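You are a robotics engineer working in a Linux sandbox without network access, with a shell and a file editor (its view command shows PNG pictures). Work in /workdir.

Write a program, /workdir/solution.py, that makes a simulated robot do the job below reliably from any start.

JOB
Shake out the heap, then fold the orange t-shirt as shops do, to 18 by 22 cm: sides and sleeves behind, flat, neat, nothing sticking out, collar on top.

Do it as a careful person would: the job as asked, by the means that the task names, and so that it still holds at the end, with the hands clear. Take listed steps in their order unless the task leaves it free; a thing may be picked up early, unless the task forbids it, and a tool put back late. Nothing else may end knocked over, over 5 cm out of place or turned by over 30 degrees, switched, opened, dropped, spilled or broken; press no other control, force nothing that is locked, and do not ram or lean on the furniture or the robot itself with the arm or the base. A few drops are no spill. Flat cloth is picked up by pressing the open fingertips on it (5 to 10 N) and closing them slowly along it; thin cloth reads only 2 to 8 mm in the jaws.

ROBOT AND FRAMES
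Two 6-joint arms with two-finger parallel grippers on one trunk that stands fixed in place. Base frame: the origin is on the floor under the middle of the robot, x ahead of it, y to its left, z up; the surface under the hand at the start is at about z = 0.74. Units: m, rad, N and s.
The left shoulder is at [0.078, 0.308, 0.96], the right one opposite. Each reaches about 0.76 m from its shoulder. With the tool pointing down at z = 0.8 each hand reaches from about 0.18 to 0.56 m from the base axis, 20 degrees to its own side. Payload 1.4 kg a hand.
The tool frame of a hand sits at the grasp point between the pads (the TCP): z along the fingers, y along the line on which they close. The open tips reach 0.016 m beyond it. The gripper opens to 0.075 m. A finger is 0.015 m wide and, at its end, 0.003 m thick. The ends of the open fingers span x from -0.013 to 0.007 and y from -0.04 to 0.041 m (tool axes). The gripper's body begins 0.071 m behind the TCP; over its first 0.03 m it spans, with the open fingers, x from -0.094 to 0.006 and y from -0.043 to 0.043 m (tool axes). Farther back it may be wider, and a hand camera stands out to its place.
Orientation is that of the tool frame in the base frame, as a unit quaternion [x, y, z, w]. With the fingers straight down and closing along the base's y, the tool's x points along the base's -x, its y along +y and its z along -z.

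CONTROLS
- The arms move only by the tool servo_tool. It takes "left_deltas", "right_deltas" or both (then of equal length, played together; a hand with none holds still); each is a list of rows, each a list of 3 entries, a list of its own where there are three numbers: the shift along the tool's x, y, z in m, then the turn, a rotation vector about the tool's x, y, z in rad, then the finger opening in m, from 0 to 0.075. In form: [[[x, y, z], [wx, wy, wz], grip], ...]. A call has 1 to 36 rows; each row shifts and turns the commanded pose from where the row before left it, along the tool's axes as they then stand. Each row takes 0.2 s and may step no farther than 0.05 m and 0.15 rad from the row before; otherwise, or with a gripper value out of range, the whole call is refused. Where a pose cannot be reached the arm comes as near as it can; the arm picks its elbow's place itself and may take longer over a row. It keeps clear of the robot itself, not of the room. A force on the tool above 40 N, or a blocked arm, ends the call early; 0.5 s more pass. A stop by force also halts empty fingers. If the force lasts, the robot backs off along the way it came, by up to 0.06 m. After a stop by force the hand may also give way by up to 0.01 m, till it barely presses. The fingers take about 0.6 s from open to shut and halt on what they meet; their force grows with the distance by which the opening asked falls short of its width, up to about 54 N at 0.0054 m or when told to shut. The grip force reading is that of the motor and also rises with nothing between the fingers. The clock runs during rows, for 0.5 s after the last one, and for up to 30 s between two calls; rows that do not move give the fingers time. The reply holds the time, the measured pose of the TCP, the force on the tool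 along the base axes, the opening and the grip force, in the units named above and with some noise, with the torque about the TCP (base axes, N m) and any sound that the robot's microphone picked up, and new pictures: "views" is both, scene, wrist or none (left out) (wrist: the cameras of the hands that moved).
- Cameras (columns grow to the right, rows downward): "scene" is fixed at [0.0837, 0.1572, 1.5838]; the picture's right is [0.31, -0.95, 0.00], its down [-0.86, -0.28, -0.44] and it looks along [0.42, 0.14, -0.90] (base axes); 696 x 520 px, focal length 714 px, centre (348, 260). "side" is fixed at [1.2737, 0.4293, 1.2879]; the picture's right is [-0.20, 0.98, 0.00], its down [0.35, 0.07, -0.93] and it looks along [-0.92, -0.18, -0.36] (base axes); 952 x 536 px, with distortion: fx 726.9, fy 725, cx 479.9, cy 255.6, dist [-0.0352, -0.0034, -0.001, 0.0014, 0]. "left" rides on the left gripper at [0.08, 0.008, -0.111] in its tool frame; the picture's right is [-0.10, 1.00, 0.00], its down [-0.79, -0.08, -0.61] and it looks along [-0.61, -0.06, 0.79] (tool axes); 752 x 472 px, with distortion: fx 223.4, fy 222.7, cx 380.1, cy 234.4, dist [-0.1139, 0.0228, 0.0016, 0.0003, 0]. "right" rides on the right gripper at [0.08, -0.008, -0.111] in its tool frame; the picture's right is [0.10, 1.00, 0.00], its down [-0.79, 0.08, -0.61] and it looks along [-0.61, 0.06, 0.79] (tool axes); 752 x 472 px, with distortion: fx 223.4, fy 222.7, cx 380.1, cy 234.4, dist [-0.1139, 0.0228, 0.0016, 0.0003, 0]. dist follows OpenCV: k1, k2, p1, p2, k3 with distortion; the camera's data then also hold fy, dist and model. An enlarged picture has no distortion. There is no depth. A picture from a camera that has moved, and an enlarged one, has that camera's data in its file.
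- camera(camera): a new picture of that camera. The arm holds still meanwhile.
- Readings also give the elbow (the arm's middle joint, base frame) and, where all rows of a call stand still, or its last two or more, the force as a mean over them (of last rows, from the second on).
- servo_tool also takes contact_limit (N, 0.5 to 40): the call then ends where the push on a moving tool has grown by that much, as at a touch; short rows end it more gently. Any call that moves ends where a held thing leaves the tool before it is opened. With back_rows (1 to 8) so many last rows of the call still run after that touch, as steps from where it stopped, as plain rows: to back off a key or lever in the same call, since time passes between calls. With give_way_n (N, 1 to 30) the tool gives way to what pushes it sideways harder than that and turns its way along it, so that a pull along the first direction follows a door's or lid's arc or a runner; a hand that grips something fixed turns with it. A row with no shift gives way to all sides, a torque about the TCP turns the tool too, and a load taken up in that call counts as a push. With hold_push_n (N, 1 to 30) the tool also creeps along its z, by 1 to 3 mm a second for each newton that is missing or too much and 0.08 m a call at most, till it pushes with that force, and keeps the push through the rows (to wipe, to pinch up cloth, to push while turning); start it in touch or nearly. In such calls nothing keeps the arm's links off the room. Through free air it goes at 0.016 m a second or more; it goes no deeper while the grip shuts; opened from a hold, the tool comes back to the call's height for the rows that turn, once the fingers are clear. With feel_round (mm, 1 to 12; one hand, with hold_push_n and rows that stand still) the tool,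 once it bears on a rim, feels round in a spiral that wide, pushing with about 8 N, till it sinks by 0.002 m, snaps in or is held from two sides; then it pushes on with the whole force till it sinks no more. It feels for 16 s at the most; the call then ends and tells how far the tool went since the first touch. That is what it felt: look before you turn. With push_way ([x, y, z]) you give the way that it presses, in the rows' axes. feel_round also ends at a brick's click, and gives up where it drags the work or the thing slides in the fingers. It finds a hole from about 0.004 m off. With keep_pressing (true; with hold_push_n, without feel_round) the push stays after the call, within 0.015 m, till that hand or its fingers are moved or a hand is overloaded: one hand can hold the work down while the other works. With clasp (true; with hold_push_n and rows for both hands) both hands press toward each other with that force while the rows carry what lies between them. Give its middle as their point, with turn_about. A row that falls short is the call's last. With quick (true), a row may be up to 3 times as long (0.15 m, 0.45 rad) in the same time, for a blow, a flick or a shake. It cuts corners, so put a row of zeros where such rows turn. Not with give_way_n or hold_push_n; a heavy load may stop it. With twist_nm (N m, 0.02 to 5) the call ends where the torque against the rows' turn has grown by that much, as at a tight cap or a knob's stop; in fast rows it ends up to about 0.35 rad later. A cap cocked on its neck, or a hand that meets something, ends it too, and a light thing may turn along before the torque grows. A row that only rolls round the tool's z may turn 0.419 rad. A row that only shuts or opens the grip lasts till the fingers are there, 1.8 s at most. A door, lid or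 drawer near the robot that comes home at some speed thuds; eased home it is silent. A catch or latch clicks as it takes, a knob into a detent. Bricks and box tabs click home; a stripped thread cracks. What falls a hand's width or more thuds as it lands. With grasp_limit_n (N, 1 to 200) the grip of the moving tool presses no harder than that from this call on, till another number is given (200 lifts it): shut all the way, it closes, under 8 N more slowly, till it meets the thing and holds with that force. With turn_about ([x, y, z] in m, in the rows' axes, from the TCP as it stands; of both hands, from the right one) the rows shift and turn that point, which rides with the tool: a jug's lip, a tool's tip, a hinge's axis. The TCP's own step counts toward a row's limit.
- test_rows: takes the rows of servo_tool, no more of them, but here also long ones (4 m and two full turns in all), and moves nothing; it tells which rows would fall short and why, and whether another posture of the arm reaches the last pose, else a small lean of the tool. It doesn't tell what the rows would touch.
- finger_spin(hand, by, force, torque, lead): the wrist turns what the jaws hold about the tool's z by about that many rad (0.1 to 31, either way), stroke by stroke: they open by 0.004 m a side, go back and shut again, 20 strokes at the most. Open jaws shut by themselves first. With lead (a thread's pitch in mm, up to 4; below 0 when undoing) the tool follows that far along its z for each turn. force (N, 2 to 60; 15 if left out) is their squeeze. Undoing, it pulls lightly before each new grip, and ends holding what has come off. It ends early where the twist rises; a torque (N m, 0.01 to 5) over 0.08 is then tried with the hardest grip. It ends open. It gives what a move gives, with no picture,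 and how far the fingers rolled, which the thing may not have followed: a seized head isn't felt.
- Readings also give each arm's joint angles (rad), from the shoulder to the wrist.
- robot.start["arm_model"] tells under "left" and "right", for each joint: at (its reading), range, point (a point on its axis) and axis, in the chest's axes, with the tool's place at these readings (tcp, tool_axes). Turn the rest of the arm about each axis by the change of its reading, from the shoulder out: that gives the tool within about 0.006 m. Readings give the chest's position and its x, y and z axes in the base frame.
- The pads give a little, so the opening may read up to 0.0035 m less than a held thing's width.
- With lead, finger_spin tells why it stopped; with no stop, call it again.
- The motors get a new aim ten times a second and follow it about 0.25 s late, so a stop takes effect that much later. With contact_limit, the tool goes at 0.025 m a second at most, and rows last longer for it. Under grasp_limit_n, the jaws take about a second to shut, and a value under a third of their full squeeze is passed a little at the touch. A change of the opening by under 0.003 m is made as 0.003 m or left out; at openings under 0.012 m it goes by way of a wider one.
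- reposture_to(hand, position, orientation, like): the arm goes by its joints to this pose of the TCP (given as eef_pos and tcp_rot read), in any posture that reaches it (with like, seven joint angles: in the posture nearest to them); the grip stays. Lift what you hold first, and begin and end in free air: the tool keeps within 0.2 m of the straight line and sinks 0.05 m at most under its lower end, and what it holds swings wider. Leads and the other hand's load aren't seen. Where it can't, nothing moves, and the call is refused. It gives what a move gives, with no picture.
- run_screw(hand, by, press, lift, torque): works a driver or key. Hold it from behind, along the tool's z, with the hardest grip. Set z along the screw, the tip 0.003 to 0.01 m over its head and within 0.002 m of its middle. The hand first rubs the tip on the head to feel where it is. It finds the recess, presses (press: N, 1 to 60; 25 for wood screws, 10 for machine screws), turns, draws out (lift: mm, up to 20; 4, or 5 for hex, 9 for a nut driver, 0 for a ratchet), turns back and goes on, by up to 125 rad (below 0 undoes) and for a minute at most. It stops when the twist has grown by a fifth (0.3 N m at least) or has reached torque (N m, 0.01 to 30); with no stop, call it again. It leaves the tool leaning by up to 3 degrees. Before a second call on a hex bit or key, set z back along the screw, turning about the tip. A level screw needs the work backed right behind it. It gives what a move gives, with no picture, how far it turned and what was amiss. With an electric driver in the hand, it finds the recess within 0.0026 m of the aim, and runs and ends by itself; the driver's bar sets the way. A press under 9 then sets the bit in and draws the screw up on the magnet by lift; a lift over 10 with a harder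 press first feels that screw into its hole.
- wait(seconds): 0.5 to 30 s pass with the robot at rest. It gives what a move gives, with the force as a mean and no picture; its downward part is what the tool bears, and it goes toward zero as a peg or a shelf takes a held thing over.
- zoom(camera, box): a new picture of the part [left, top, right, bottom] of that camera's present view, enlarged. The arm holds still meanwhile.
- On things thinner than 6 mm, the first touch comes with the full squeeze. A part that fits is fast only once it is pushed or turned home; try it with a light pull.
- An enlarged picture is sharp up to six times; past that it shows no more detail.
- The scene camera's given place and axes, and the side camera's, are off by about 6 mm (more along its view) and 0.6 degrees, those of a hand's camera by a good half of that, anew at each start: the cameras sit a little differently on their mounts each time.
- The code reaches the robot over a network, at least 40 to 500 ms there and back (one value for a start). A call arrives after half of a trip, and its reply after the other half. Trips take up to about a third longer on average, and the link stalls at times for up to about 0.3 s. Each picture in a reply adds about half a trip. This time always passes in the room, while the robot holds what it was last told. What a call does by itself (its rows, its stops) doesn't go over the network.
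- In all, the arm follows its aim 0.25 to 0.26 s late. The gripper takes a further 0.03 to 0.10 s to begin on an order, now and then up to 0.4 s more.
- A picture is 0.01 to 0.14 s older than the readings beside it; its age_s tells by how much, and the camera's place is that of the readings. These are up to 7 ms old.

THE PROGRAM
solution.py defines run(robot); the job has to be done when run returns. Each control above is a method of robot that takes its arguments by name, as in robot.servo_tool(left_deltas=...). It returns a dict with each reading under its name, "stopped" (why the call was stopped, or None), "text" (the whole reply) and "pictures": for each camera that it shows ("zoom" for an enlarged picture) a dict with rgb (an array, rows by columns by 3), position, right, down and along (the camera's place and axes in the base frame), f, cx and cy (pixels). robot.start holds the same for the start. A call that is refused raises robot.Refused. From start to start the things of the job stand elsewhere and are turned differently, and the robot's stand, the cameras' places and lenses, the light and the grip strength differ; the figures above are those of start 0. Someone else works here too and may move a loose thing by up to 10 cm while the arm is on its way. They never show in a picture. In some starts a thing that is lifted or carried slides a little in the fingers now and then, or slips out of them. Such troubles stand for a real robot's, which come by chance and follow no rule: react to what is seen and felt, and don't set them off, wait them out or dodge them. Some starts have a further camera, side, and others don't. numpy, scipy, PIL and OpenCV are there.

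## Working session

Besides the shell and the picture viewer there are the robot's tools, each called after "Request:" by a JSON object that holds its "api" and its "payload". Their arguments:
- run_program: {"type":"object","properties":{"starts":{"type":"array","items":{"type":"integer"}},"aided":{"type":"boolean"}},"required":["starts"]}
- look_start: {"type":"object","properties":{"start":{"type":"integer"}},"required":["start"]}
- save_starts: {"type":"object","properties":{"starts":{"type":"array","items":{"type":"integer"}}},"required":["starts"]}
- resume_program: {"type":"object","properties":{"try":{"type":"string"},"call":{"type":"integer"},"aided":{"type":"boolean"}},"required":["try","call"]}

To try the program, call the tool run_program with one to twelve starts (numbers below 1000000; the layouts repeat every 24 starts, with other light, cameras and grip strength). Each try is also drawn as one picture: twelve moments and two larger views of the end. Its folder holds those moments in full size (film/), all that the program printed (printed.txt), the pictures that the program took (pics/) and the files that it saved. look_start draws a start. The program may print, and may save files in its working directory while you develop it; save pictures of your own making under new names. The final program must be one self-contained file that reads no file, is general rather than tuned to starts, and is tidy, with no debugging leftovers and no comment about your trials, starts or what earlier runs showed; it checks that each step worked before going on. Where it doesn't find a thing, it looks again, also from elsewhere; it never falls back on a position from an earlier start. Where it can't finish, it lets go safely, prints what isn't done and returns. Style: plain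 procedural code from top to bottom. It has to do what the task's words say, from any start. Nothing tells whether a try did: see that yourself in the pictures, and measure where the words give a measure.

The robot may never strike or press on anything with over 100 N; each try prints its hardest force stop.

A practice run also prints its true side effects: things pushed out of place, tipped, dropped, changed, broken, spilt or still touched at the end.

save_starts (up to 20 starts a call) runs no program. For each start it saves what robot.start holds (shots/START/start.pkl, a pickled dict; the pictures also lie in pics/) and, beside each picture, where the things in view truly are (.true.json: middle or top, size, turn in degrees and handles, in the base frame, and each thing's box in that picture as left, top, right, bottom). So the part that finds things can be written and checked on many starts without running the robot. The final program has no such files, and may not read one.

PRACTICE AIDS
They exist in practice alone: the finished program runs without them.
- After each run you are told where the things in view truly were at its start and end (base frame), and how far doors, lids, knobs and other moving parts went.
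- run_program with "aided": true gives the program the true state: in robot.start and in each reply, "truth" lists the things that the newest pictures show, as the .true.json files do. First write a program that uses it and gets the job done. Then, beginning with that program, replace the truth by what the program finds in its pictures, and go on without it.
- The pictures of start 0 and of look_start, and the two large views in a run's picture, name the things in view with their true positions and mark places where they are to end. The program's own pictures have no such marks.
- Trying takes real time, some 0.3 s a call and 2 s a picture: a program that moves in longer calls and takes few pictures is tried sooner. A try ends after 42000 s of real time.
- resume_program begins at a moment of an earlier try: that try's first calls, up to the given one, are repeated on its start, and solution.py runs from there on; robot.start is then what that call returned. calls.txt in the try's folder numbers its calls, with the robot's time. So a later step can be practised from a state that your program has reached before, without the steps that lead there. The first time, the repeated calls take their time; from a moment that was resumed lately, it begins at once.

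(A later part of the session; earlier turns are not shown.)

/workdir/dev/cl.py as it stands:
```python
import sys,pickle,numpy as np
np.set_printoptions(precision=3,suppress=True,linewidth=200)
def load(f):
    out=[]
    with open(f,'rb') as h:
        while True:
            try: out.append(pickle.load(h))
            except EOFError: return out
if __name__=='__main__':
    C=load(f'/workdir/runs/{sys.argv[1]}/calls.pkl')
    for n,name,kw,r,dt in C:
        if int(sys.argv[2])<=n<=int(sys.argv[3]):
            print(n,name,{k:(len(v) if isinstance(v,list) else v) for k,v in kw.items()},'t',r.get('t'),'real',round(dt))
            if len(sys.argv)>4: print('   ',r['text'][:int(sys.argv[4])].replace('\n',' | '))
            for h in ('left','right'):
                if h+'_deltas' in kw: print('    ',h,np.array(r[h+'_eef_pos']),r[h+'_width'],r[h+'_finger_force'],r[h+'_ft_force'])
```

```bash
cd /workdir/dev; cat job.py
```

```text
# ---------------------------------------------------------------- finding the shirt
# A frame is the middle of the hem and the shirt's axes: u across it, away from the robot, and v toward the collar.

HEM_CORNER, NECK_POINT, SLEEVE_TIP = np.array([0.157, 0]), np.array([0.053, 0.443]), np.array([0.245, 0.335])
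FAR_SIDE = np.array([(0, 0), HEM_CORNER, (0.157, 0.262), (0.195, 0.255), SLEEVE_TIP, NECK_POINT, (0.01, 0.428)])
HEM_OUT, SHOULDER_OUT = np.array([0.71, -0.71]), np.array([0.49, 0.87])
NEAR = np.array([-1, 1])

OVERVIEW = {"left": headed("left", (0.3, 0.44, 1.15), 0.25, 0.0),
            "right": headed("right", (0.33, -0.08, 1.08), 2.0, 0.0)}
END_VIEW = {"left": headed("left", (0.32, 0.56, 1.04), -0.9, 0.0),
            "right": headed("right", (0.33, -0.03, 0.98), 1.57, 0.0)}
SIDE_VIEW = {"left": headed("left", (0.33, 0.45, 1.0), -1.0, 0.0),
             "right": headed("right", (0.3, -0.12, 0.98), 0.7, 0.0)}
MIDDLE_VIEW = {"left": headed("left", (0.33, 0.26, 0.98), -1.57, 0.0),
               "right": headed("right", (0.33, -0.15, 0.98), 1.57, 0.0)}
PARKED = {"left": headed("left", (0.28, 0.53, 1.0), -1.2), "right": headed("right", (0.28, -0.27, 1.0), 1.5)}


def frame_at(origin, angle):
    return np.array(origin, float), np.array([direction(angle - np.pi / 2), direction(angle)])


def placed(frame, points):
    return frame[0] + np.asarray(points) @ frame[1]


def local(frame, points):
    return (points - frame[0]) @ frame[1].T


def survey(robot):
    """Charts the table from several places, and gives the shirt's outline."""
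    take_readings(robot.start)
    for hand in HANDS:
        aim[hand], droop[hand], shift[hand] = measured(hand) + (0.075,), np.zeros(3), np.zeros(3)
    views = [new_view(hand, robot.start["pictures"][hand]) for hand in HANDS]
    for poses, cameras in ((SIDE_VIEW, "wrist"), (OVERVIEW, "both")):
        views += [new_view(*shot) for shot in move(robot, poses, views=cameras).items()]
    chart_table(views)
    mask = shirt_mask(views)
    chart_room(views, mask)
    snap(views, mask); note('survey', [int(v['agreed']) for v in views], cast); pickle.dump(table, open('table.pkl', 'wb'))
    return mask


def look(robot, *stands):
    """Brings hands to one stand after another from which they see well; gives the shirt's outline and the views."""
    ways, views = [{hand: drawn_back(hand, 0.88) for hand in stands[0]}], []
    if span() < 0.22:  # the hands stand side by side, and have to pass each other before they turn
        ways.append({"left": to(ways[0]["left"][0] + (0.01, 0.15, 0.02))})
    for poses in stands:
        views += views_of(move(robot, *ways, poses, poses, views="both" if poses is stands[-1] else "wrist", **BRISK))
        ways = []
    mask = shirt_mask(views)
    if stands[-1] is OVERVIEW:
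        chart_room(views, mask)
    snap(views, mask, truth(), '.look'); note(DEV['stage'], 'look', [int(v.get('agreed', 0)) for v in views], 'area', mask.sum() * CELL ** 2, told())
    return mask, views


def is_shirt(mask):
    return mask.sum() * CELL ** 2 > 0.015


def find_shirt(robot):
    """The shirt's outline and the views of it, looked for from one place after another."""
    for stands in ((END_VIEW, OVERVIEW), (MIDDLE_VIEW,), (SIDE_VIEW,)):
        mask, views = look(robot, *stands)
        if is_shirt(mask):
            return mask, views
    raise Setback("the shirt is not to be seen on the table")


def ends_of(mask):
    """The outline's two corners that lie farthest apart, the left one first, each with the way that it points."""
    hull = GRID[tuple(cv2.convexHull(np.argwhere(mask))[:, 0].T)]
    left, right = sorted(hull[list(divmod(cdist(hull, hull).argmax(), len(hull)))], key=lambda end: -end[1])
    return tip_of(mask, unit(left - right)), tip_of(mask, unit(right - left))


def fit_far_side(mask):
    """The frame in which the far side of a flat shirt best fits the outline, and how far off it is on average."""
    rim = np.concatenate([np.linspace(a, b, int(np.linalg.norm(b - a) / 0.015), endpoint=False)
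                          for a, b in zip(FAR_SIDE, FAR_SIDE[1:])])
    off = CELL * (distance_transform_edt(mask) + distance_transform_edt(~mask) - 0.5)
    shifts = 0.004 * (np.indices((41, 41)).reshape(2, -1).T - 20)
    fits = []
    for angle in np.arange(1.1, 2.1, 0.03):
        axes = frame_at((0, 0), angle)[1]
        origins = GRID[mask].mean(0) - np.array([0.03, 0.22]) @ axes + shifts
        misfits = np.minimum(off[cells(origins[:, None] + rim @ axes)], 0.03).mean(1)
        fits.append((frame_at(origins[misfits.argmin()], angle), misfits.min()))
    return min(fits, key=lambda fit: fit[1])


def corner_of(mask, frame, expected, outward, within=0.07):
    return farthest(mask, outward @ frame[1], placed(frame, expected), within)


def edge_at(mask, frame, side, level):
    """The u of the outline's near (side -1) or far (side 1) edge at this v."""
    points = local(frame, GRID[mask])
    across = points[abs(points[:, 1] - level) < 0.015, 0]
    if len(across) < 30:
        raise Setback("the shirt doesn't lie as it should")
    return side * np.percentile(side * across, 99)


def end_at(mask, frame, side, across):
    """The v of the outline's hem (side -1) or top (side 1) at this u."""
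    return edge_at(mask, (frame[0], frame[1][::-1]), side, across)


def shows_print(views, mask):
    """Whether the yellow or the blue of the print on the shirt's chest is to be seen."""
    inside = shaped(shaped(mask, cv2.MORPH_CLOSE, 0.04), cv2.MORPH_ERODE, 0.016)
    counts = []
    for view in views:
        tints, light = tints_of(cv2.GaussianBlur(from_above(view, 0.01), (0, 0), 0.7))
        magenta, warmth = cv2.split(tints - view["table_tint"])
        lit = inside & (light > 3.6)
        yellow = shaped(lit & (warmth > 0.45) & (magenta < 0.15), cv2.MORPH_OPEN, 0.002)
        blue = shaped(lit & (warmth < 0.0) & (magenta > 0.4), cv2.MORPH_OPEN, 0.002)
        counts.append(yellow.sum() + blue.sum())
    note('  print', counts)
    return max(counts) > 30


# ---------------------------------------------------------------- shaking out

MIDDLE = 0.13  # the y about which both hands reach equally well
CREASE = 0.08  # the u at which the cloth is creased; a fold bulges out beyond it
HALF_WIDTH = 0.09


def take_heap(robot, mask):
    """Takes the heap by its two ends. The left hand first draws the right one to where the other hand reaches it."""
    stage('draw')
    left, right = ends_of(mask)
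    if np.linalg.norm(right[0] - ARM_BASE["right"]) > 0.54:
        wish = {"left": grip(*right, -1.0, end_near)}
        start = pinch(robot, wish)["left"][0]
        left_end = left[0] + wish["left"]["point"] - right[0]
        goal = left_end + 0.37 * unit(np.array([0.37, -0.1]) - left_end)
        move(robot, {"left": above("left", 0.04), "right": PARKED["right"]},
             {"left": headed("left", at((start + goal) / 2, 0.8), -1.0)},
             {"left": headed("left", at(goal, 0.775), -1.2)}, step=0.04)
        check_hold(["left"])
        brush_off(robot, {"left": unit(goal - left_end)})
        stage('ends')
        left, right = ends_of(look(robot, OVERVIEW)[0])
    pinch(robot, {"left": grip(*left, -0.9, end_near), "right": grip(*right, 0.9, end_near)})


def take_trailing_end(robot, holder):
    """One hand shakes the shirt and trails it over the table; the other takes the trailing end."""
    stage('tail1')
    side, other = (1, "right") if holder == "left" else (-1, "left")
    move(robot, {holder: to(at(aim[holder][0], max(aim[holder][0][2], 0.92))), other: PARKED[other]},
         {holder: headed(holder, (0.33, MIDDLE, 1.34), -side)})
    shake(robot, [holder])
    stage('tail2')
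    move(robot, {holder: to((0.33, MIDDLE - 0.08 * side, 1.29))},
         {holder: headed(holder, (0.33, MIDDLE + 0.35 * side, 0.86), -side)})
    check_hold([holder])
    mask, _ = look(robot, {other: END_VIEW[other]})
    end = farthest(mask, np.array([0, -side]))
    pinch(robot, {other: grip(*tip_of(mask, unit(end - aim[holder][0][:2])), side)})


def pair(x, z, width):
    """Aims for both hands, side by side and facing each other."""
    return {"left": headed("left", (x, MIDDLE + width / 2, z), -1.3, tilt=0.3),
            "right": headed("right", (x, MIDDLE - width / 2, z), 1.3, tilt=0.3)}


def shake_spread(robot, poses):
    """Lifts the shirt between both hands, draws it taut and shakes it; gives the hands' distance."""
    lifted = {hand: above(hand, 0.1) for hand in HANDS}
    lifted["left"][0][1] = max(aim["left"][0][1], aim["right"][0][1] + 0.2)
    move(robot, lifted, poses)
    width = stretch(robot)
    shake(robot, HANDS)
    return width


def shake_and_trail(robot, drop, reach):
    """Shakes the shirt, which hangs down this far, and lays its lower part on the table while the hands go forward.
    Gives the outline of that part and the hands' distance."""
    width = shake_spread(robot, pair(0.33, TABLE + drop + 0.11, np.clip(span(), 0.21, 0.42)))
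    ways = [pair(x, TABLE + drop + height, width) for x, height in ((0.26, 0.075), (0.27, -0.005), (reach, -0.205))]
    views = views_of(move(robot, *ways, views="both"))
    check_hold(HANDS)
    snap(views, shirt_mask(views), truth(), '.look'); note(DEV['stage'], held_names(), width, told())
    return shirt_mask(views) & (GRID[..., 0] < reach - 0.06), width


def is_hem(mask, left, right):
    """Whether the outline between two corners is straight, square and as wide as the hem."""
    width = np.linalg.norm(left - right)
    frame = frame_at((left + right) / 2, angle_of(left - right) - np.pi / 2)
    inner = placed(frame, list(product(np.linspace(-1, 1, 7) * (width / 2 - 0.025), (0.02, 0.06))))
    return 0.265 < width < 0.335 and mask[cells(inner)].all() and local(frame, GRID[mask])[:, 1].min() > -0.02


def hold_by_hem(robot):
    """Changes holds till the shirt hangs by its sleeves and its hem lies flat. Then takes it by the hem: the left
    hand at the corner, the right one at the crease."""
    moved = None
    for _ in range(6):
        stage('pair')
        mask, width = shake_and_trail(robot, SLEEVE_TIP[1], 0.46)
        left, right = (farthest(mask, np.array([-1, side])) for side in (0.6, -0.6))
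        if width > 0.35 and is_hem(mask, left, right):
            along = unit(left - right)
            outward, inset = along[::-1] * (-1, 1), HEM_CORNER[0] - P['uH']
            let_go(robot, HANDS)
            pinch(robot, {"left": grip(left - 0.02 * along, outward, -1.57, edge_near, tilt=0.3),
                          "right": grip(right + inset * along, outward, 1.57, edge_near, tilt=0.3)})
            return
        lies_left = (left + right)[1] / 2 + (right - left)[0] > MIDDLE
        moved = {"left": "right", "right": "left", None: "left" if lies_left else "right"}[moved]
        side = 1 if moved == "left" else -1
        note('  ->', moved)
        let_go(robot, [moved])
        pinch(robot, {moved: grip(*tip_of(mask, unit(np.array([-1, 0.35 * side]))), -0.9 * side)})
    raise Setback("the shirt doesn't come to hang by its sleeves")


def hold_lengthwise(robot):
    """Shakes the shirt by its hem, then takes the right side of the collar with the left hand."""
    stage('hem')
    mask, width = shake_and_trail(robot, NECK_POINT[1] - 0.015, 0.5)
    if not 0.18 < width < 0.3:
        raise Setback("the shirt doesn't hang by its hem")
    shoulder = farthest(mask, np.array([-1, -0.3])) + (0.01, -0.018)
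    move(robot, {"left": to(opening=0.04)}, {"left": above("left", 0.05)},
         {"left": headed("left", (0.32, 0.24, 0.98), -1.0)}, **BRISK)
    pinch(robot, {"left": grip(shoulder, -direction(0.5), -0.6, edge_near, inward=direction(0.95), tilt=0.1)})
    move(robot, {"left": to(aim["left"][0] + (0, 0.04, 0.12))})


def lay_place(x, reached):
    """The frame, with the hem's middle this far out, in which the open shirt has room, the left hand reaches its far
    sleeve and the right hand this point of it."""
    rim = [HEM_CORNER, (0.1, 0), (0.157, 0.06), (0.2, 0.13), (0.26, 0.2), SLEEVE_TIP, NECK_POINT, NEAR * NECK_POINT]

    def cost(frame):
        hem, sleeve = placed(frame, [reached, SLEEVE_TIP])
        faults = np.r_[0.035 - table["room"][cells(placed(frame, rim))],
                       3 * (np.linalg.norm(hem - ARM_BASE["right"]) - 0.58),
                       3 * (np.linalg.norm(sleeve - ARM_BASE["left"]) - 0.59)]
        return np.sum(np.maximum(faults, 0)) + 0.1 * abs(frame[0][1] - MIDDLE) + 0.1 * abs(frame[1][1, 0])

    frame = min((frame_at((x, y), angle) for y in np.arange(0.06, 0.3, 0.01) for angle in np.arange(1.48, 1.7, 0.03)),
                key=cost)
    note('place', frame[0], np.degrees(angle_of(frame[1][1])), cost(frame))
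    return frame


def lay(robot, frame, creases, width, heading):
    """Lays the hanging shirt down toward the robot, far sleeve first, and draws it smooth; the hands have it this far
    apart, each at its crease."""
    ways = []
    lines = np.linspace(SLEEVE_TIP[0] + 0.025, -creases["right"], 8)
    for line, ahead in [(line, 0.03) for line in lines] + [(lines[-1], 0)]:
        spots = {}
        for hand, edge, level in (("left", SLEEVE_TIP[0], 0.015 + width), ("right", HEM_CORNER[0], 0.015)):
            hanging = max(line + creases[hand], 0)
            spot = placed(frame, (min(hanging - creases[hand], edge) + ahead, level))
            spots[hand] = np.array([max(spot[0], 0.224), spot[1], TABLE + FINGERTIP + 0.008 + hanging])
        reach = spots["right"][:2] - ARM_BASE["right"]
        spots["right"][:2] = ARM_BASE["right"] + unit(reach) * min(np.linalg.norm(reach), 0.71)
        spots["left"] = spots["right"] + unit(spots["left"] - spots["right"]) * width
        ways.append({"left": headed("left", spots["left"], heading), "right": headed("right", spots["right"], 1.15)})
    move(robot, ways[0], *ways, step=0.045)
    note('laid', width, [(h, measured(h)[0], reading[h + '_width']) for h in HANDS], told())
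    check_hold(HANDS)
    if P['wipe']: brush_off(robot, {"left": frame[1][1], "right": -frame[1][1]})  #dev
    else: let_go(robot, HANDS)  #dev


def shake_and_lay(robot, frame, creases, width, heading, slope=0.0):
    """Shakes the shirt, held by a shoulder and the hem at least this far apart, and lays it down in a frame."""
    y = frame[0][1] + 0.005
    width = shake_spread(robot, {"left": headed("left", (0.4, y + width, 1.17 + slope), heading),
                                 "right": headed("right", (0.4, y, 1.17), 1.15)})
    note('spread', width)
    if not 0.33 < width < 0.47:
        raise Setback("the shirt doesn't hang by a shoulder and the hem")
    lay(robot, frame, creases, width + P['taut'], heading)


def spread_out(robot):
    """Shakes the shirt that both hands have by its sleeves, by its hem and by one side, and lays it open."""
    hold_by_hem(robot)
    hold_lengthwise(robot)
    stage('long')
    shake_and_lay(robot, lay_place(0.22 + P['uH'], (CREASE, 0)), {"left": 0.055, "right": P['uH']}, 0.34, -1.3, P['slope'])


# ---------------------------------------------------------------- folding

LANE = 0.318  # the x of the line along which both hands reach the strip's sides


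def turn_over(robot, mask, frame, last):
    """Lifts the shirt by the line of its far crease, shakes it and lays it down on its other face. The side beyond
    the crease comes to lie on top."""
    stage('turn')
    outward = SHOULDER_OUT @ frame[1]
    shoulder = edge_near(mask, placed(frame, (P['uL'], 0.415)), outward)
    hem = placed(frame, (P['uR'], end_at(mask, frame, -1, P['uR'])))
    held = pinch(robot, {"left": grip(shoulder, outward, -0.5, edge_near),
                         "right": grip(hem, -frame[1][1], 0.0, edge_near)})
    note('  T holds', [local(frame, held[h][0]) for h in HANDS], 'edge', edge_at(mask, frame, 1, 0.05))
    frame = lay_place(0.33, (-CREASE, 0)) if last else lay_place(0.31, (CREASE, 0))
    shake_and_lay(robot, frame, dict.fromkeys(HANDS, CREASE), span(), -0.4)


def frame_by_fold(mask, frame):
    """The frame in which the near fold and the hem lie where they should."""
    low, high = (placed(frame, (edge_at(mask, frame, -1, level), level)) for level in (0.07, 0.35))
    frame = frame_at(low, angle_of(high - low))
    return placed(frame, (HALF_WIDTH, end_at(mask, frame, -1, HALF_WIDTH))), frame[1]


def lay_face_down(robot):
    """Turns the open shirt over till it lies flat on its face, its near side folded in; gives its outline and frame."""
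    face_up = True
    for turns in range(6):
        stage('flat')
        mask, views = find_shirt(robot)
        frame, misfit = fit_far_side(mask)
        face_up = shows_print(views, mask) or not face_up
        note('fit', misfit, frame[0], round(np.degrees(angle_of(frame[1][1]))), 'face_up', face_up, 'true', true_face_up()); profile(mask, frame)
        if misfit > 0.0135:
            break
        askew = max(abs(edge_at(mask, frame, -1, level) + HALF_WIDTH) for level in (0.07, 0.35))
        if turns and not face_up and misfit < 0.008 and askew < 0.018 + 0.004 * turns:
            return mask, frame_by_fold(mask, frame)
        turn_over(robot, mask, frame, face_up)
    raise Setback("the shirt doesn't come to lie flat")


def fold_over(robot, frame, wish, along):
    """The left hand takes a point of the far side over the crease, and this much along it."""
    held = pinch(robot, {"left": wish})
    u, v = local(frame, held["left"][0])
    carry_over(robot, held, {"left": placed(frame, (2 * CREASE - u, v + along))})
    return look(robot, END_VIEW, OVERVIEW)[0]


def fold_far_side(robot, mask, frame):
    """Takes the far side over, first by its sleeve and then by the hem's corner; gives the outline."""
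    stage('far')
    across, along = frame[1]
    tip = corner_of(mask, frame, SLEEVE_TIP, np.array([1, 0.15]))
    mask = fold_over(robot, frame, grip(tip, unit(across + 0.15 * along), 1.0, inward=-across, aside=-0.004 * along), -0.005)
    profile(mask, frame); stage('tuck')
    edge = edge_at(mask, frame, 1, 0.03)
    if edge > HALF_WIDTH + 0.02:
        corner = placed(frame, (edge, end_at(mask, frame, -1, edge - 0.025) + 0.025))
        mask = fold_over(robot, frame, grip(corner, across, -1.57, edge_near, tilt=0.25), 0.0)
    return mask


def strip_frame(mask, frame):
    """The frame of the shirt with both sides folded in, and its length."""
    levels = local(frame, GRID[mask])[:, 1]
    low, high = (placed(frame, ((edge_at(mask, frame, -1, level) + edge_at(mask, frame, 1, level)) / 2, level))
                 for level in (levels.min() + 0.07, levels.max() - 0.08))
    frame = frame_at(low, angle_of(high - low))
    bottom, top = end_at(mask, frame, -1, 0), max(end_at(mask, frame, 1, across) for across in (-0.05, 0.05))
    profile(mask, (placed(frame, (0, bottom)), frame[1])); note('strip', placed(frame, (0, bottom)), round(np.degrees(angle_of(frame[1][1]))), top - bottom)
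    return (placed(frame, (0, bottom)), frame[1]), top - bottom


def side_grip(mask, frame, side, end, inset):
    """A grip of the strip's near (side -1) or far (side 1) edge, this far from its hem (end -1) or top (end 1).
    The hand leans away from the one on the other side."""
    level = end_at(mask, frame, end, side * 0.065) - end * inset
    point = placed(frame, (edge_at(mask, frame, side, level), level))
    return grip(point, side * frame[1][0], -1.3 * side, edge_near, tilt=0.55)


def pinch_both_sides(robot, mask, frame, end, inset):
    return pinch(robot, {"left": side_grip(mask, frame, 1, end, inset), "right": side_grip(mask, frame, -1, end, inset)})


def draw_by_hem(robot, mask, frame):
    """Draws the strip to the right; the left hand, reaching across, falls a little behind."""
    stage('drag')
    held = pinch_both_sides(robot, mask, frame, -1, 0.02)
    goal = frame_at((LANE, -0.14), 1.49)
    spots = {hand: local(frame, held[hand][0]) * (1.12, 1) for hand in HANDS}
    arrivals = stances_for({hand: (placed(goal, spots[hand]), goal[1][0], heading, 0.55)
                            for hand, heading in zip(HANDS, (-1.3, 1.3))})
    move(robot, {hand: tips_at(hand, placed(frame, spots[hand] - (0, 0.025)), 0.014, held[hand][1]) for hand in HANDS},
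         *({hand: tips_at(hand, placed(goal, spots[hand] - (0, on)), height, arrivals[hand]) for hand in HANDS}
           for on, height in ((-0.005, 0.016), (0, 0.01))), step=0.035)
    check_hold(HANDS)
    let_go(robot, HANDS)


def swing_top(robot, mask, frame, by):
    """Moves the strip's top this far away from the robot."""
    stage('nudge')
    spot, stance = pinch(robot, {"left": side_grip(mask, frame, 1, 1, 0.03)})["left"]
    move(robot, *({"left": tips_at("left", spot + (share * by, 0.008), 0.012, stance)} for share in (0, 1)), step=0.02)
    let_go(robot, ["left"])


def bring_into_reach(robot, mask, frame):
    """Moves the strip to where both hands reach its shoulders; gives its outline, frame and length."""
    for _ in range(5):
        frame, length = strip_frame(mask, frame)
        x, y = placed(frame, (0, length))
        if y > 0.32:
            draw_by_hem(robot, mask, frame)
        elif not -0.02 < x - LANE < 0.03:
            swing_top(robot, mask, frame, LANE - x)
        else:
            return mask, frame, length
        mask, _ = look(robot, MIDDLE_VIEW)
    raise Setback("the shirt doesn't come within reach")


def fold_in_half(robot, mask, frame, length):
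    """Takes both shoulders over to the hem, so that the chest and the collar come to lie on top."""
    stage('half')
    held = pinch_both_sides(robot, mask, frame, 1, P['aside'])
    targets = {hand: placed(frame, local(frame, held[hand][0]) * (1, -1) + (0.01 * side, length))
               for hand, side in (("left", 1), ("right", -1))}
    carry_over(robot, held, targets, P['landing'], P['arch'])


def fold(robot):
    """Folds the shirt that lies open."""
    mask, frame = lay_face_down(robot)
    mask = fold_far_side(robot, mask, frame)
    fold_in_half(robot, *bring_into_reach(robot, mask, frame))
    stage('end')
    mask, views = look(robot, MIDDLE_VIEW)
    size = np.array(cv2.minAreaRect(np.argwhere(mask).astype(np.float32))[1]) * CELL; note('END', size, mask.sum() * CELL ** 2 / size.prod(), shows_print(views, mask), told())


# ---------------------------------------------------------------- the whole job

def withdraw(robot, hands):
    """Lets go, and takes one hand after the other up and out of the way, as far as each will go."""
    for hand in hands:
        try:
            let_go(robot, [hand])
            move(robot, {hand: drawn_back(hand, 0.92)}, {hand: PARKED[hand]})
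        except Setback:
            note('WITHDRAW failed', hand)
            continue


def take_up_anew(robot, attempt):
    """Gets the shirt into both hands again after a setback, unless it lies open; tells whether it is in the hands."""
    carrying = [hand for hand in HANDS if holds_cloth(hand) and aim[hand][0][2] > 0.85]
    withdraw(robot, [hand for hand in HANDS if hand not in carrying])
    if not carrying:
        mask, _ = find_shirt(robot)
        if attempt % 2 and fit_far_side(mask)[1] < 0.008:
            return False
        pinch(robot, {"left": grip(*tip_of(mask, direction(np.pi / 2 + (0, 0, 0.7, -0.6)[attempt % 4])), -0.3)})
        carrying = ["left"]
    if len(carrying) == 1:
        take_trailing_end(robot, carrying[0])
    return True


def run(robot):
    robot = Logged(robot); n = startno()  #dev
    P.update(shake=('f', 's', 'sf')[n % 3], uH=(0.09, 0.105)[n % 2], slope=(0, 0.12)[n // 2 % 2], taut=(-0.004, 0.004)[(n + n // 2) % 2], wipe=(n // 2 + n // 4) % 2, uL=(0.095, 0.105)[n // 3 % 2], uR=(0.087, 0.095)[n // 6 % 2], aside=(0.015, 0.026)[n // 6 % 2], landing=(0.03, 0.05)[n // 3 % 2], arch=(0.25, 0.4)[n % 2]); note(P)  #dev
    stage('survey')
    mask = survey(robot)
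    for attempt in range(8):
        try:
            if attempt == 0 and is_shirt(mask):
                take_heap(robot, mask)
                spread_out(robot)
            elif take_up_anew(robot, attempt):
                spread_out(robot)
            fold(robot)
            return
        except Cap: return  #dev
        except Setback as setback:
            note('SETBACK', setback)
            stage('setback')
            if time.time() - DEV['t0'] > 2800: return  #dev
    withdraw(robot, HANDS)
```

```bash
cd /workdir/dev; cat exp10.py; cat devlog.py
```

```text
def resume(robot, src):
    take_readings(robot.start); DEV['start'] = pickle.load(open(f'/workdir/runs/{src}/start.pkl', 'rb'))
    table.update(pickle.load(open(f'/workdir/runs/{src}/table.pkl', 'rb')))
    recs = []
    with open(f'/workdir/runs/{src}/views.pkl', 'rb') as h:
        while True:
            try: recs.append(pickle.load(h))
            except EOFError: break
    rec = min((r for r in recs if r['tag'].endswith('.look')), key=lambda r: np.linalg.norm(r['hands']['left'][0] - measured('left')[0]) + np.linalg.norm(np.array(r['truth']['own_corners']) - [x for x in robot.start['truth'] if 'shirt' in x['name']][0]['own_corners']))
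    note('resumed', rec['n'], rec['tag'])
    aim.update(rec['aim']); droop.update(rec['state'][0]); cast.update(rec['state'][1]); shift.update(rec['state'][2])
    mask = np.unpackbits(rec['mask'])[:400 * 660].reshape(400, 660) > 0
    return mask, frame_at(GRID[mask].mean(0) - (0, 0.21), np.pi / 2)



def peek(robot, tag, cameras=('side',), where=None):
    views = []
    for c in cameras:
        pic = DEV['start']['pictures'][c]; v = dict(pic, position=np.array(pic['position']), axes=np.array([pic[k] for k in ("right", "down", "along")]).T)
        mid = (measured('left')[0] + measured('right')[0]) / 2 if where is None else np.array(where)
        px = project(v, mid + np.array(list(product((-0.12, 0.12), (-0.07, 0.1), (-0.06, 0.04))))); H, W = pic['rgb'].shape[:2]
        box = [int(x) for x in np.r_[np.clip(px.min(0), 0, (W - 60, H - 60)), np.clip(px.max(0), 60, (W, H))]]
        r = robot.zoom(camera=c, box=box) if box else robot.camera(camera=c)
        views.append(dict(r['pictures']['zoom' if box else c], camera=c))
    snap(views, None, truth(), '.peek' + tag); note('  peek', tag, measured('left')[0], measured('right')[0], reading['left_width'], reading['right_width'], told())


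def tested(robot, *ways):
    poses = {h: [aim[h]] for h in HANDS}
    for way in ways:
        for h in HANDS:
            goal = [old if new is None else new for old, new in zip(poses[h][-1], way.get(h, to()))]
            poses[h] += path_to(h, poses[h][-1], goal, [1.0])
    return robot.test_rows(**{h + '_deltas': rows_through(poses[h]) for h in HANDS})['text']


def plan_pinch(grips, inset, old=plan_pinch):
    if all('stance' in g for g in grips.values()):
        return {hand: g["point"] + g["aside"] + g["inward"] * inset for hand, g in grips.items()}, {h: g['stance'] for h, g in grips.items()}
    return old(grips, inset)


def blend(a, b, f):
    return a @ turn(Rotation.from_matrix(a.T @ b).as_rotvec() * f)


def arc(frame, length, held, arrivals, arch, landing, spread, short=0.0):
    ways = []
    for angle in np.linspace(0.55, np.pi, 8):
        ways.append({})
        for hand, side in zip(HANDS, (1, -1)):
            u, v = local(frame, held[hand][0]); radius = v - length / 2
            spot = placed(frame, (u + side * spread, length / 2 + radius * np.cos(angle) + short * angle / np.pi))
            ways[-1][hand] = tips_at(hand, spot, arch * radius * np.sin(angle) + landing * angle / np.pi, blend(held[hand][1], arrivals[hand], np.clip((angle - 0.55) / 2.0, 0, 1)))
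    return ways


def half_two(robot, mask, frame, length, hL=-29, tL=0.0, hR=60, tR=0.58, places=(), arch=0.7, landing=0.035, spread=0.004, bite=0.028, short=0.0):
    stage('half')
    turned = angle_of(frame[1][0]); rad = np.radians
    outs = {'left': direction(turned + rad(hL + 90)), 'right': direction(turned + rad(hR + 90))}
    points = {'left': edge_near(mask, placed(frame, (0.068, length - 0.02)), outs['left']), 'right': farthest(mask, outs['right'], placed(frame, (-0.09, length - 0.025)), 0.05)}
    grips = {'left': dict(grip(points['left'], outs['left'], 0, edge_near), stance=facing(turned + rad(hL), tL)),
             'right': dict(grip(points['right'], outs['right'], 0, edge_near), stance=facing(turned + rad(hR), tR))}
    note('points', [local(frame, p) for p in points.values()])
    for _ in range(6):
        spots, stances = plan_pinch(grips, bite - (bite + 0.009) / 2)
        text = tested(robot, *({h: tips_at(h, spots[h], z, stances[h], 0.04) for h in HANDS} for z in (0.135, 0.06, -0.01)))
        note('pick', hR, text[:400])
        if "body" not in text: break
        hR += 5; grips['right']['stance'] = facing(turned + rad(hR), tR)
    held = pinch(robot, grips, bite); note('held', [local(frame, held[h][0]) for h in HANDS], length)
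    peek(robot, '0')
    for lh, lt, ll, rh, rt, rl in places:
        arrivals = {'left': turn([ll, 0, 0]) @ facing(turned + rad(lh), lt), 'right': turn([rl, 0, 0]) @ facing(turned + rad(rh), rt)}
        ways = arc(frame, length, held, arrivals, arch, landing, spread, short)
        text = tested(robot, *ways); note('place', lh, lt, ll, rh, rt, rl, text[:330].replace('\n', ' | '))
        if 'every row' in text: break
    move(robot, *ways[:4], step=0.035); peek(robot, '1')
    move(robot, *ways[4:], step=0.035); peek(robot, '2')
    move(robot, {h: to(opening=0.03) for h in HANDS}, {h: to() for h in HANDS}); peek(robot, '2b')
    move(robot, {h: drawn_back(h, aim[h][0][2] + 0.06) for h in HANDS}, lag=0.06)


def end_look(robot, y):
    stage('end')
    mask, views = look(robot, {"left": headed("left", (0.36, y + 0.24, 1.0), -1.3, 0.0), "right": headed("right", (0.33, y - 0.06, 0.98), 1.57, 0.0)})
    size = np.array(cv2.minAreaRect(np.argwhere(mask).astype(np.float32))[1]) * CELL; note('END', size, mask.sum() * CELL ** 2 / size.prod(), shows_print(views, mask), told())
    peek(robot, '3', where=(0.33, y - 0.05, 0.78))
    r = robot.zoom(camera='right', box=[250, 60, 510, 280]); snap([dict(r['pictures']['zoom'], camera='right')], None, truth(), '.peek4')


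def half_side(robot, mask, frame, length, arch=0.6, landing=0.035, spread=0.018, short=0.05, inset=0.018):
    stage('half')
    held = pinch_both_sides(robot, mask, frame, 1, inset); note('held', [local(frame, held[h][0]) for h in HANDS], length)
    ways = arc(frame, length, held, {h: held[h][1] for h in HANDS}, arch, landing, spread, short)
    move(robot, *ways, step=0.035); peek(robot, '2')
    let_go(robot, HANDS)


def rake(robot, frame, path, opening=0.07, tilt=0.55):
    stage('rake')
    stance = facing(angle_of(-frame[1][1]), tilt)
    move(robot, {'right': to(aim['right'][0] + (0, -0.15, 0.05))}, {'right': headed('right', (0.3, -0.33, 0.92), 1.2)}, **BRISK)
    ways = [{'left': tips_at('left', placed(frame, (0, v)), z, stance, opening)} for v, z in path]
    where = at(placed(frame, (0, 0.04)), 0.785)
    move(robot, {'left': tips_at('left', placed(frame, (0, path[0][0])), 0.07, stance, opening)}, ways[0], step=0.03); peek(robot, '3', where=where)
    move(robot, *ways[1:3], step=0.02); peek(robot, '4', where=where)
    move(robot, *ways[3:], step=0.02); peek(robot, '5', where=where)


def smooth(robot, frame, pin, path, opening=0.07):
    stage('rake')
    turned = angle_of(frame[1][0]); rad = np.radians
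    where = at(placed(frame, (0, 0.04)), 0.785)
    for lh, lt, rt in ((-90, 0.55, 0.4), (-90, 0.62, 0.55), (-45, 0.62, 0.55), (-90, 0.68, 0.68), (-45, 0.68, 0.68), (-30, 0.6, 0.68)):
        stances = {'left': facing(turned + rad(lh), lt), 'right': facing(turned + rad(90), rt)}
        spots = {'left': placed(frame, (0, pin)), 'right': placed(frame, (0, path[0][0]))}
        ways = [{'left': tips_at('left', placed(frame, (0.06, pin)), 0.09, stances['left'], 0.06), 'right': above('right', 0.0)}]
        ways += [{h: tips_at(h, spots[h], z, stances[h], o) for h, z, o in zip(HANDS, zs, (0.06, opening))} for zs in ((0.08, 0.08), (0.02, 0.05), (-0.008, path[0][1]))]
        text = tested(robot, *ways); note('pin', lh, lt, rt, text[:300].replace('\n', ' | '))
        if 'every row' in text: break
    move(robot, *ways, step=0.035); note('force', reading['left_ft_force'], reading['right_ft_force']); peek(robot, '3', where=where)
    ways = [{'right': tips_at('right', placed(frame, (0, v)), z, stances['right'], opening)} for v, z in path]
    move(robot, *ways[1:3], step=0.02); note('force', reading['left_ft_force'], reading['right_ft_force']); peek(robot, '4', where=where)
    move(robot, *ways[3:], step=0.02); peek(robot, '5', where=where)
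    move(robot, {h: above(h, 0.06) for h in HANDS})


def run(robot):
    global LANE
    LANE = 0.325
    robot = Logged(robot); n = startno()
    mask, frame = resume(robot, f'017_start{n}')
    mask, frame, length = bring_into_reach(robot, mask, frame)
    half_side(robot, mask, frame, length, short=0.04)
    smooth(robot, frame, 0.185, [(0.115, 0.018), (0.09, 0.016), (0.04, 0.016), (0.0, 0.016), (-0.04, 0.02)])
    end_look(robot, frame[0][1] + 0.1)


# ---- development only
import os, pickle, time
np.set_printoptions(precision=3, suppress=True, linewidth=200)
DEV = {'n': 0, 'stage': '', 't0': time.time()}
def note(*a):
    a = [round(float(x), 4) if isinstance(x, (float, np.floating)) else x for x in a]
    with open('log.txt', 'a') as f: print(f"[{DEV['n']} t{reading.get('t',0)}]", *a, file=f)
def stage(name):
    DEV['stage'] = name
    if 'mock' in DEV: DEV['mock'].stage(name)
def startno():
    return int(os.getcwd().split('start')[-1].split('_')[0])
def tryno():
    return int(os.getcwd().split('/')[-1].split('_')[0])
class Cap(Exception): pass
class Logged:
    def __init__(s, robot):
        s.robot = robot; s.start = robot.start; s.Refused = robot.Refused
        pickle.dump(robot.start, open('start.pkl', 'wb'))
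    def __getattr__(s, name):
        def call(**kw):
            t = time.time(); r = getattr(s.robot, name)(**kw); DEV['n'] += 1
            lean = dict(r, pictures={c: {k: v for k, v in p.items() if k != 'rgb'} for c, p in r.get('pictures', {}).items()})
            if 'truth' in r:
                lean['truth'] = [x for x in r['truth'] if 'shirt' in x['name']]
                if lean['truth']: DEV['truth'] = lean['truth'][0]
            with open('calls.pkl', 'ab') as f: pickle.dump((DEV['n'], name, kw, lean, time.time() - t), f)
            if time.time() - DEV['t0'] > DEV.get('cap', 7000): note('CAP'); DEV['cap'] = 1e9; raise Cap
            if r.get('stopped'): note('STOPPED', r['stopped'])
            if 'out of reach' in r.get('text', ''): note('SHORT', r['text'][r['text'].index('out of reach') - 11:][:220].split('\n')[0])
            return r
        return call
def snap(views, mask=None, marks=(), tag=''):
    lean = [dict(v, rgb=cv2.imencode('.jpg', v['rgb'], [1, 95])[1]) for v in views]
    with open('views.pkl', 'ab') as f:
        pickle.dump(dict(n=DEV['n'], tag=DEV['stage'] + tag, views=lean, mask=None if mask is None else np.packbits(mask), marks=np.array(marks), truth=DEV.get('truth'),
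                         aim=dict(aim), hands={h: measured(h) for h in aim}, state=(dict(droop), dict(cast), dict(shift))), f)
def truth():
    t = DEV.get('truth'); return np.array(t['own_corners'] + [t['neck']]) if t else np.zeros((5, 3))
def told():
    t = DEV.get('truth'); return f"open {t['lies_open']} top {t['top_z']} {truth().ravel()}" if t else ''
def held_names():
    d = np.array([np.linalg.norm(truth() - measured(h)[0], axis=1) for h in HANDS]); return [(int(x.argmin()), round(float(x.min()), 3)) for x in d]
def profile(mask, frame):
    points = local(frame, GRID[mask]); ends = np.percentile(points[:, 1], [0.2, 99.8])
    rows = [np.percentile(points[abs(points[:, 1] - v) < 0.008, 0], [0.5, 99.5]) for v in np.linspace(ends[0] + 0.02, ends[1] - 0.05, 7)]
    note('  profile', ends, np.array(rows).T.ravel())
P = {}
def true_face_up():
    c = truth(); return float(np.sign(np.cross(c[1] - c[0], c[4] - c[0])[2]))
```

```bash
cd /workdir/dev; cat raw.py snaps.py; ls ../runs | tail -30; cat ../runs/023_start96/log.txt; python raw.py a.png 3 '023_*' 'peek' '' 0.7
```

```text
"""usage: raw.py out cols runglob tagregex [cameraregex] [scale] : raw pictures of snaps"""
import sys,glob,re,cv2,numpy as np
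from snaps import records,views
from vis import sheet
ims=[]
for run in sorted(glob.glob('/workdir/runs/'+sys.argv[3])):
    for r in records(run):
        if re.search(sys.argv[4],r['tag']):
            for v in views(r):
                if re.search(sys.argv[5] if len(sys.argv)>5 else '',v['camera']):
                    im=np.ascontiguousarray(v['rgb']); cv2.putText(im,f"{run.split('/')[-1]} {r['n']} {r['tag']} {v['camera']}",(3,16),0,0.55,(255,255,0),2); ims.append(im)
sheet(ims,int(sys.argv[2]),sys.argv[1],float(sys.argv[6]) if len(sys.argv)>6 else 1)
"""usage: snaps.py out cols scale runglob tagregex [box x0 x1 y0 y1]"""
import sys,glob,re,pickle,cv2,numpy as np,core
from cl import load
from vis import sheet
def records(run):
    R=load(run+'/views.pkl')
    for r in R: r['run']=run
    return R
def views(r): return [dict(v,rgb=cv2.imdecode(v['rgb'],1)) for v in r['views']]
def mask(r): return None if r['mask'] is None else np.unpackbits(r['mask'])[:400*660].reshape(400,660)>0
def draw(r,box=(0.1,0.76,-0.3,0.78),res=0.002,m=None,marks=None,text=''):
    X,Y=np.meshgrid(np.arange(box[1],box[0],-res),np.arange(box[3],box[2],-res),indexing='ij'); P=np.dstack([X,Y,X*0+0.744]); num=0; den=1e-9
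    for v in views(r):
        im=cv2.remap(v['rgb'],core.project(v,P).astype(np.float32),None,cv2.INTER_LINEAR)
        t,l=core.tints_of(cv2.GaussianBlur(im,(0,0),0.7)); t=t-v['table_tint']; good=((abs(t[...,0])<0.15)&(abs(t[...,1])<0.3)|(t[...,1]>0.55))&(l>3.3)
        h=v['position'][2]-0.74; px=(np.sum((P[...,:2]-v['position'][:2])**2,-1)+h*h)/h/v['f']
        w=(good+0.002*(im.sum(2)>0))*(0.002/px)**4*(0.5 if v['camera']=='scene' else 1); num=num+im*w[...,None]; den=den+w[...,None]
    im=np.ascontiguousarray((num/den).astype(np.uint8)); pix=lambda p:np.round(np.stack([box[3]-p[...,1],box[1]-p[...,0]],-1)/res).astype(np.int32)
    m=mask(r) if m is None else m
    if m is not None:
        for c in cv2.findContours(m.astype(np.uint8),cv2.RETR_LIST,cv2.CHAIN_APPROX_NONE)[0]: cv2.polylines(im,[pix(core.GRID[c[:,0,1],c[:,0,0]])],True,(255,255,255),1)
    for k,p in enumerate(r['marks'] if marks is None else marks): cv2.circle(im,tuple(map(int,pix(np.array(p[:2])))),3,[(0,0,255),(255,0,255),(0,255,255),(255,255,0),(0,0,0),(255,255,255)][k%6],-1)
    o=f" o{r['truth']['lies_open']} z{r['truth']['top_z']}" if r['truth'] else ''
    cv2.putText(im,f"{r['run'].split('start')[1]} {r['n']} {r['tag']}{o} {text}",(3,16),0,0.55,(255,255,0),2); return im
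if __name__=='__main__':
    box=tuple(map(float,sys.argv[6:10])) or (0.1,0.76,-0.3,0.78); ims=[]
    for run in sorted(glob.glob(sys.argv[4] if sys.argv[4][0]=='/' else '/workdir/runs/'+sys.argv[4])):
        ims+=[draw(r,box,0.002/float(sys.argv[3])) for r in records(run) if re.search(sys.argv[5],r['tag'])]
    sheet(ims,int(sys.argv[2]),sys.argv[1],1)
016_start76
016_start77
016_start78
016_start79
016_start80
016_start81
016_start82
016_start83
016_start84
016_start85
016_start86
016_start87
017_start88
017_start89
017_start90
017_start91
017_start92
017_start93
017_start94
017_start95
017_start96
017_start97
017_start98
017_start99
018_start96
019_start90
020_start96
021_start96
022_start96
023_start96
[0 t144.1] resumed 65 tuck.look
[0 t144.1]   profile [-0.004  0.42 ] [-0.086 -0.092 -0.094 -0.093 -0.091 -0.089 -0.086  0.088  0.092  0.092  0.091  0.087  0.086  0.086]
[0 t144.1] strip [0.328 0.132] 90 0.4203
[1 t146.4]   pinch left [0.418 0.168] moved [0.079 0.001] agreed 38.0 shift [ 4.541  3.99  -0.025]
[1 t146.4]   pinch right [0.24  0.158] moved [1.898 0.013] agreed 14.0 shift [ 1.36   0.034 -1.946]
[2 t149.7]   closed left bite 0.028 0.009 head -90 tilt 0.52 off 0 lag [ 1.798 -3.488 19.337] 12.3 w 0.0028 53.9
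[2 t149.7]   closed right bite 0.028 0.009 head 90 tilt 0.52 off 0 lag [ 8.831 18.819 22.852] 5.1 w 0.0022 53.3
[5 t155.9] drag look [0, 58, 50] area 0.0719 open 0.49 top 0.771 [ 0.376 -0.126  0.745  0.314 -0.112  0.763  0.402  0.212  0.755  0.286  0.191  0.761  0.326  0.279  0.745]
[5 t155.9]   profile [-0.01  0.41] [-0.082 -0.088 -0.09  -0.089 -0.089 -0.088 -0.086  0.082  0.09   0.093  0.091  0.089  0.088  0.086]
[5 t155.9] strip [ 0.33  -0.123] 90 0.4081
[6 t158.6]   pinch left [0.412 0.254] moved [-0.017 -0.   ] agreed 43.0 shift [4.299 0.338 1.002]
[6 t158.6]   pinch right [0.242 0.268] moved [3.971 0.028] agreed 16.0 shift [-1.338 -1.541 -3.998]
[7 t161.7]   closed left bite 0.028 0.009 head -90 tilt 0.52 off 0 lag [-1.643 -1.515 18.19 ] 16.7 w 0.0034 53.6
[7 t161.7]   closed right bite 0.028 0.009 head 90 tilt 0.52 off 0 lag [ 7.005 17.343 28.053] 5.5 w 0.0031 45.7
[7 t161.7] held [array([0.056, 0.377]), array([-0.054,  0.392])] 0.4081
[9 t165.9]   peek 2 [ 0.396 -0.043  0.791] [ 0.264 -0.069  0.797] 0.0034 0.0031 open 0.23 top 0.8 [ 0.385 -0.12   0.75   0.303 -0.104  0.758  0.404 -0.08   0.77   0.311 -0.084  0.75   0.332 -0.033  0.775]
[11 t167.5] pin -90 0.55 0.4 every row is in reach
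[12 t170.7] force [-2.5, 8.0, 18.7] [-4.0, -5.1, 4.1]
[13 t170.7]   peek 3 [0.333 0.075 0.76 ] [ 0.321 -0.023  0.781] 0.0605 0.0698 open 0.23 top 0.802 [ 0.386 -0.12   0.746  0.304 -0.104  0.758  0.408 -0.08   0.77   0.311 -0.084  0.75   0.335 -0.032  0.772]
[14 t172.4] force [-3.3, 6.6, 16.7] [0.7, 1.2, -0.1]
[15 t172.4]   peek 4 [0.333 0.075 0.76 ] [ 0.331 -0.084  0.775] 0.0605 0.0698 open 0.23 top 0.8 [ 0.391 -0.142  0.745  0.312 -0.122  0.756  0.415 -0.114  0.758  0.316 -0.101  0.75   0.346 -0.084  0.77 ]
[17 t174.0]   peek 5 [0.333 0.075 0.76 ] [ 0.331 -0.167  0.776] 0.0605 0.0698 open 0.29 top 0.781 [ 0.393 -0.144  0.744  0.313 -0.122  0.754  0.417 -0.12   0.751  0.316 -0.105  0.752  0.351 -0.181  0.745]
[19 t176.8] end look [0, 69, 99] area 0.0438 open 0.29 top 0.781 [ 0.393 -0.144  0.743  0.313 -0.122  0.754  0.417 -0.12   0.752  0.316 -0.105  0.752  0.351 -0.181  0.745]
[19 t176.8]   print [np.int64(275), np.int64(644), np.int64(0)]
[19 t176.8] END [0.253 0.206] 0.8405 True open 0.29 top 0.781 [ 0.393 -0.144  0.743  0.313 -0.122  0.754  0.417 -0.12   0.752  0.316 -0.105  0.752  0.351 -0.181  0.745]
[20 t176.8]   peek 3 [0.358 0.218 0.999] [ 0.329 -0.087  0.979] 0.013 0.0298 open 0.29 top 0.781 [ 0.393 -0.144  0.743  0.313 -0.122  0.754  0.417 -0.12   0.752  0.316 -0.105  0.752  0.351 -0.181  0.745]
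```

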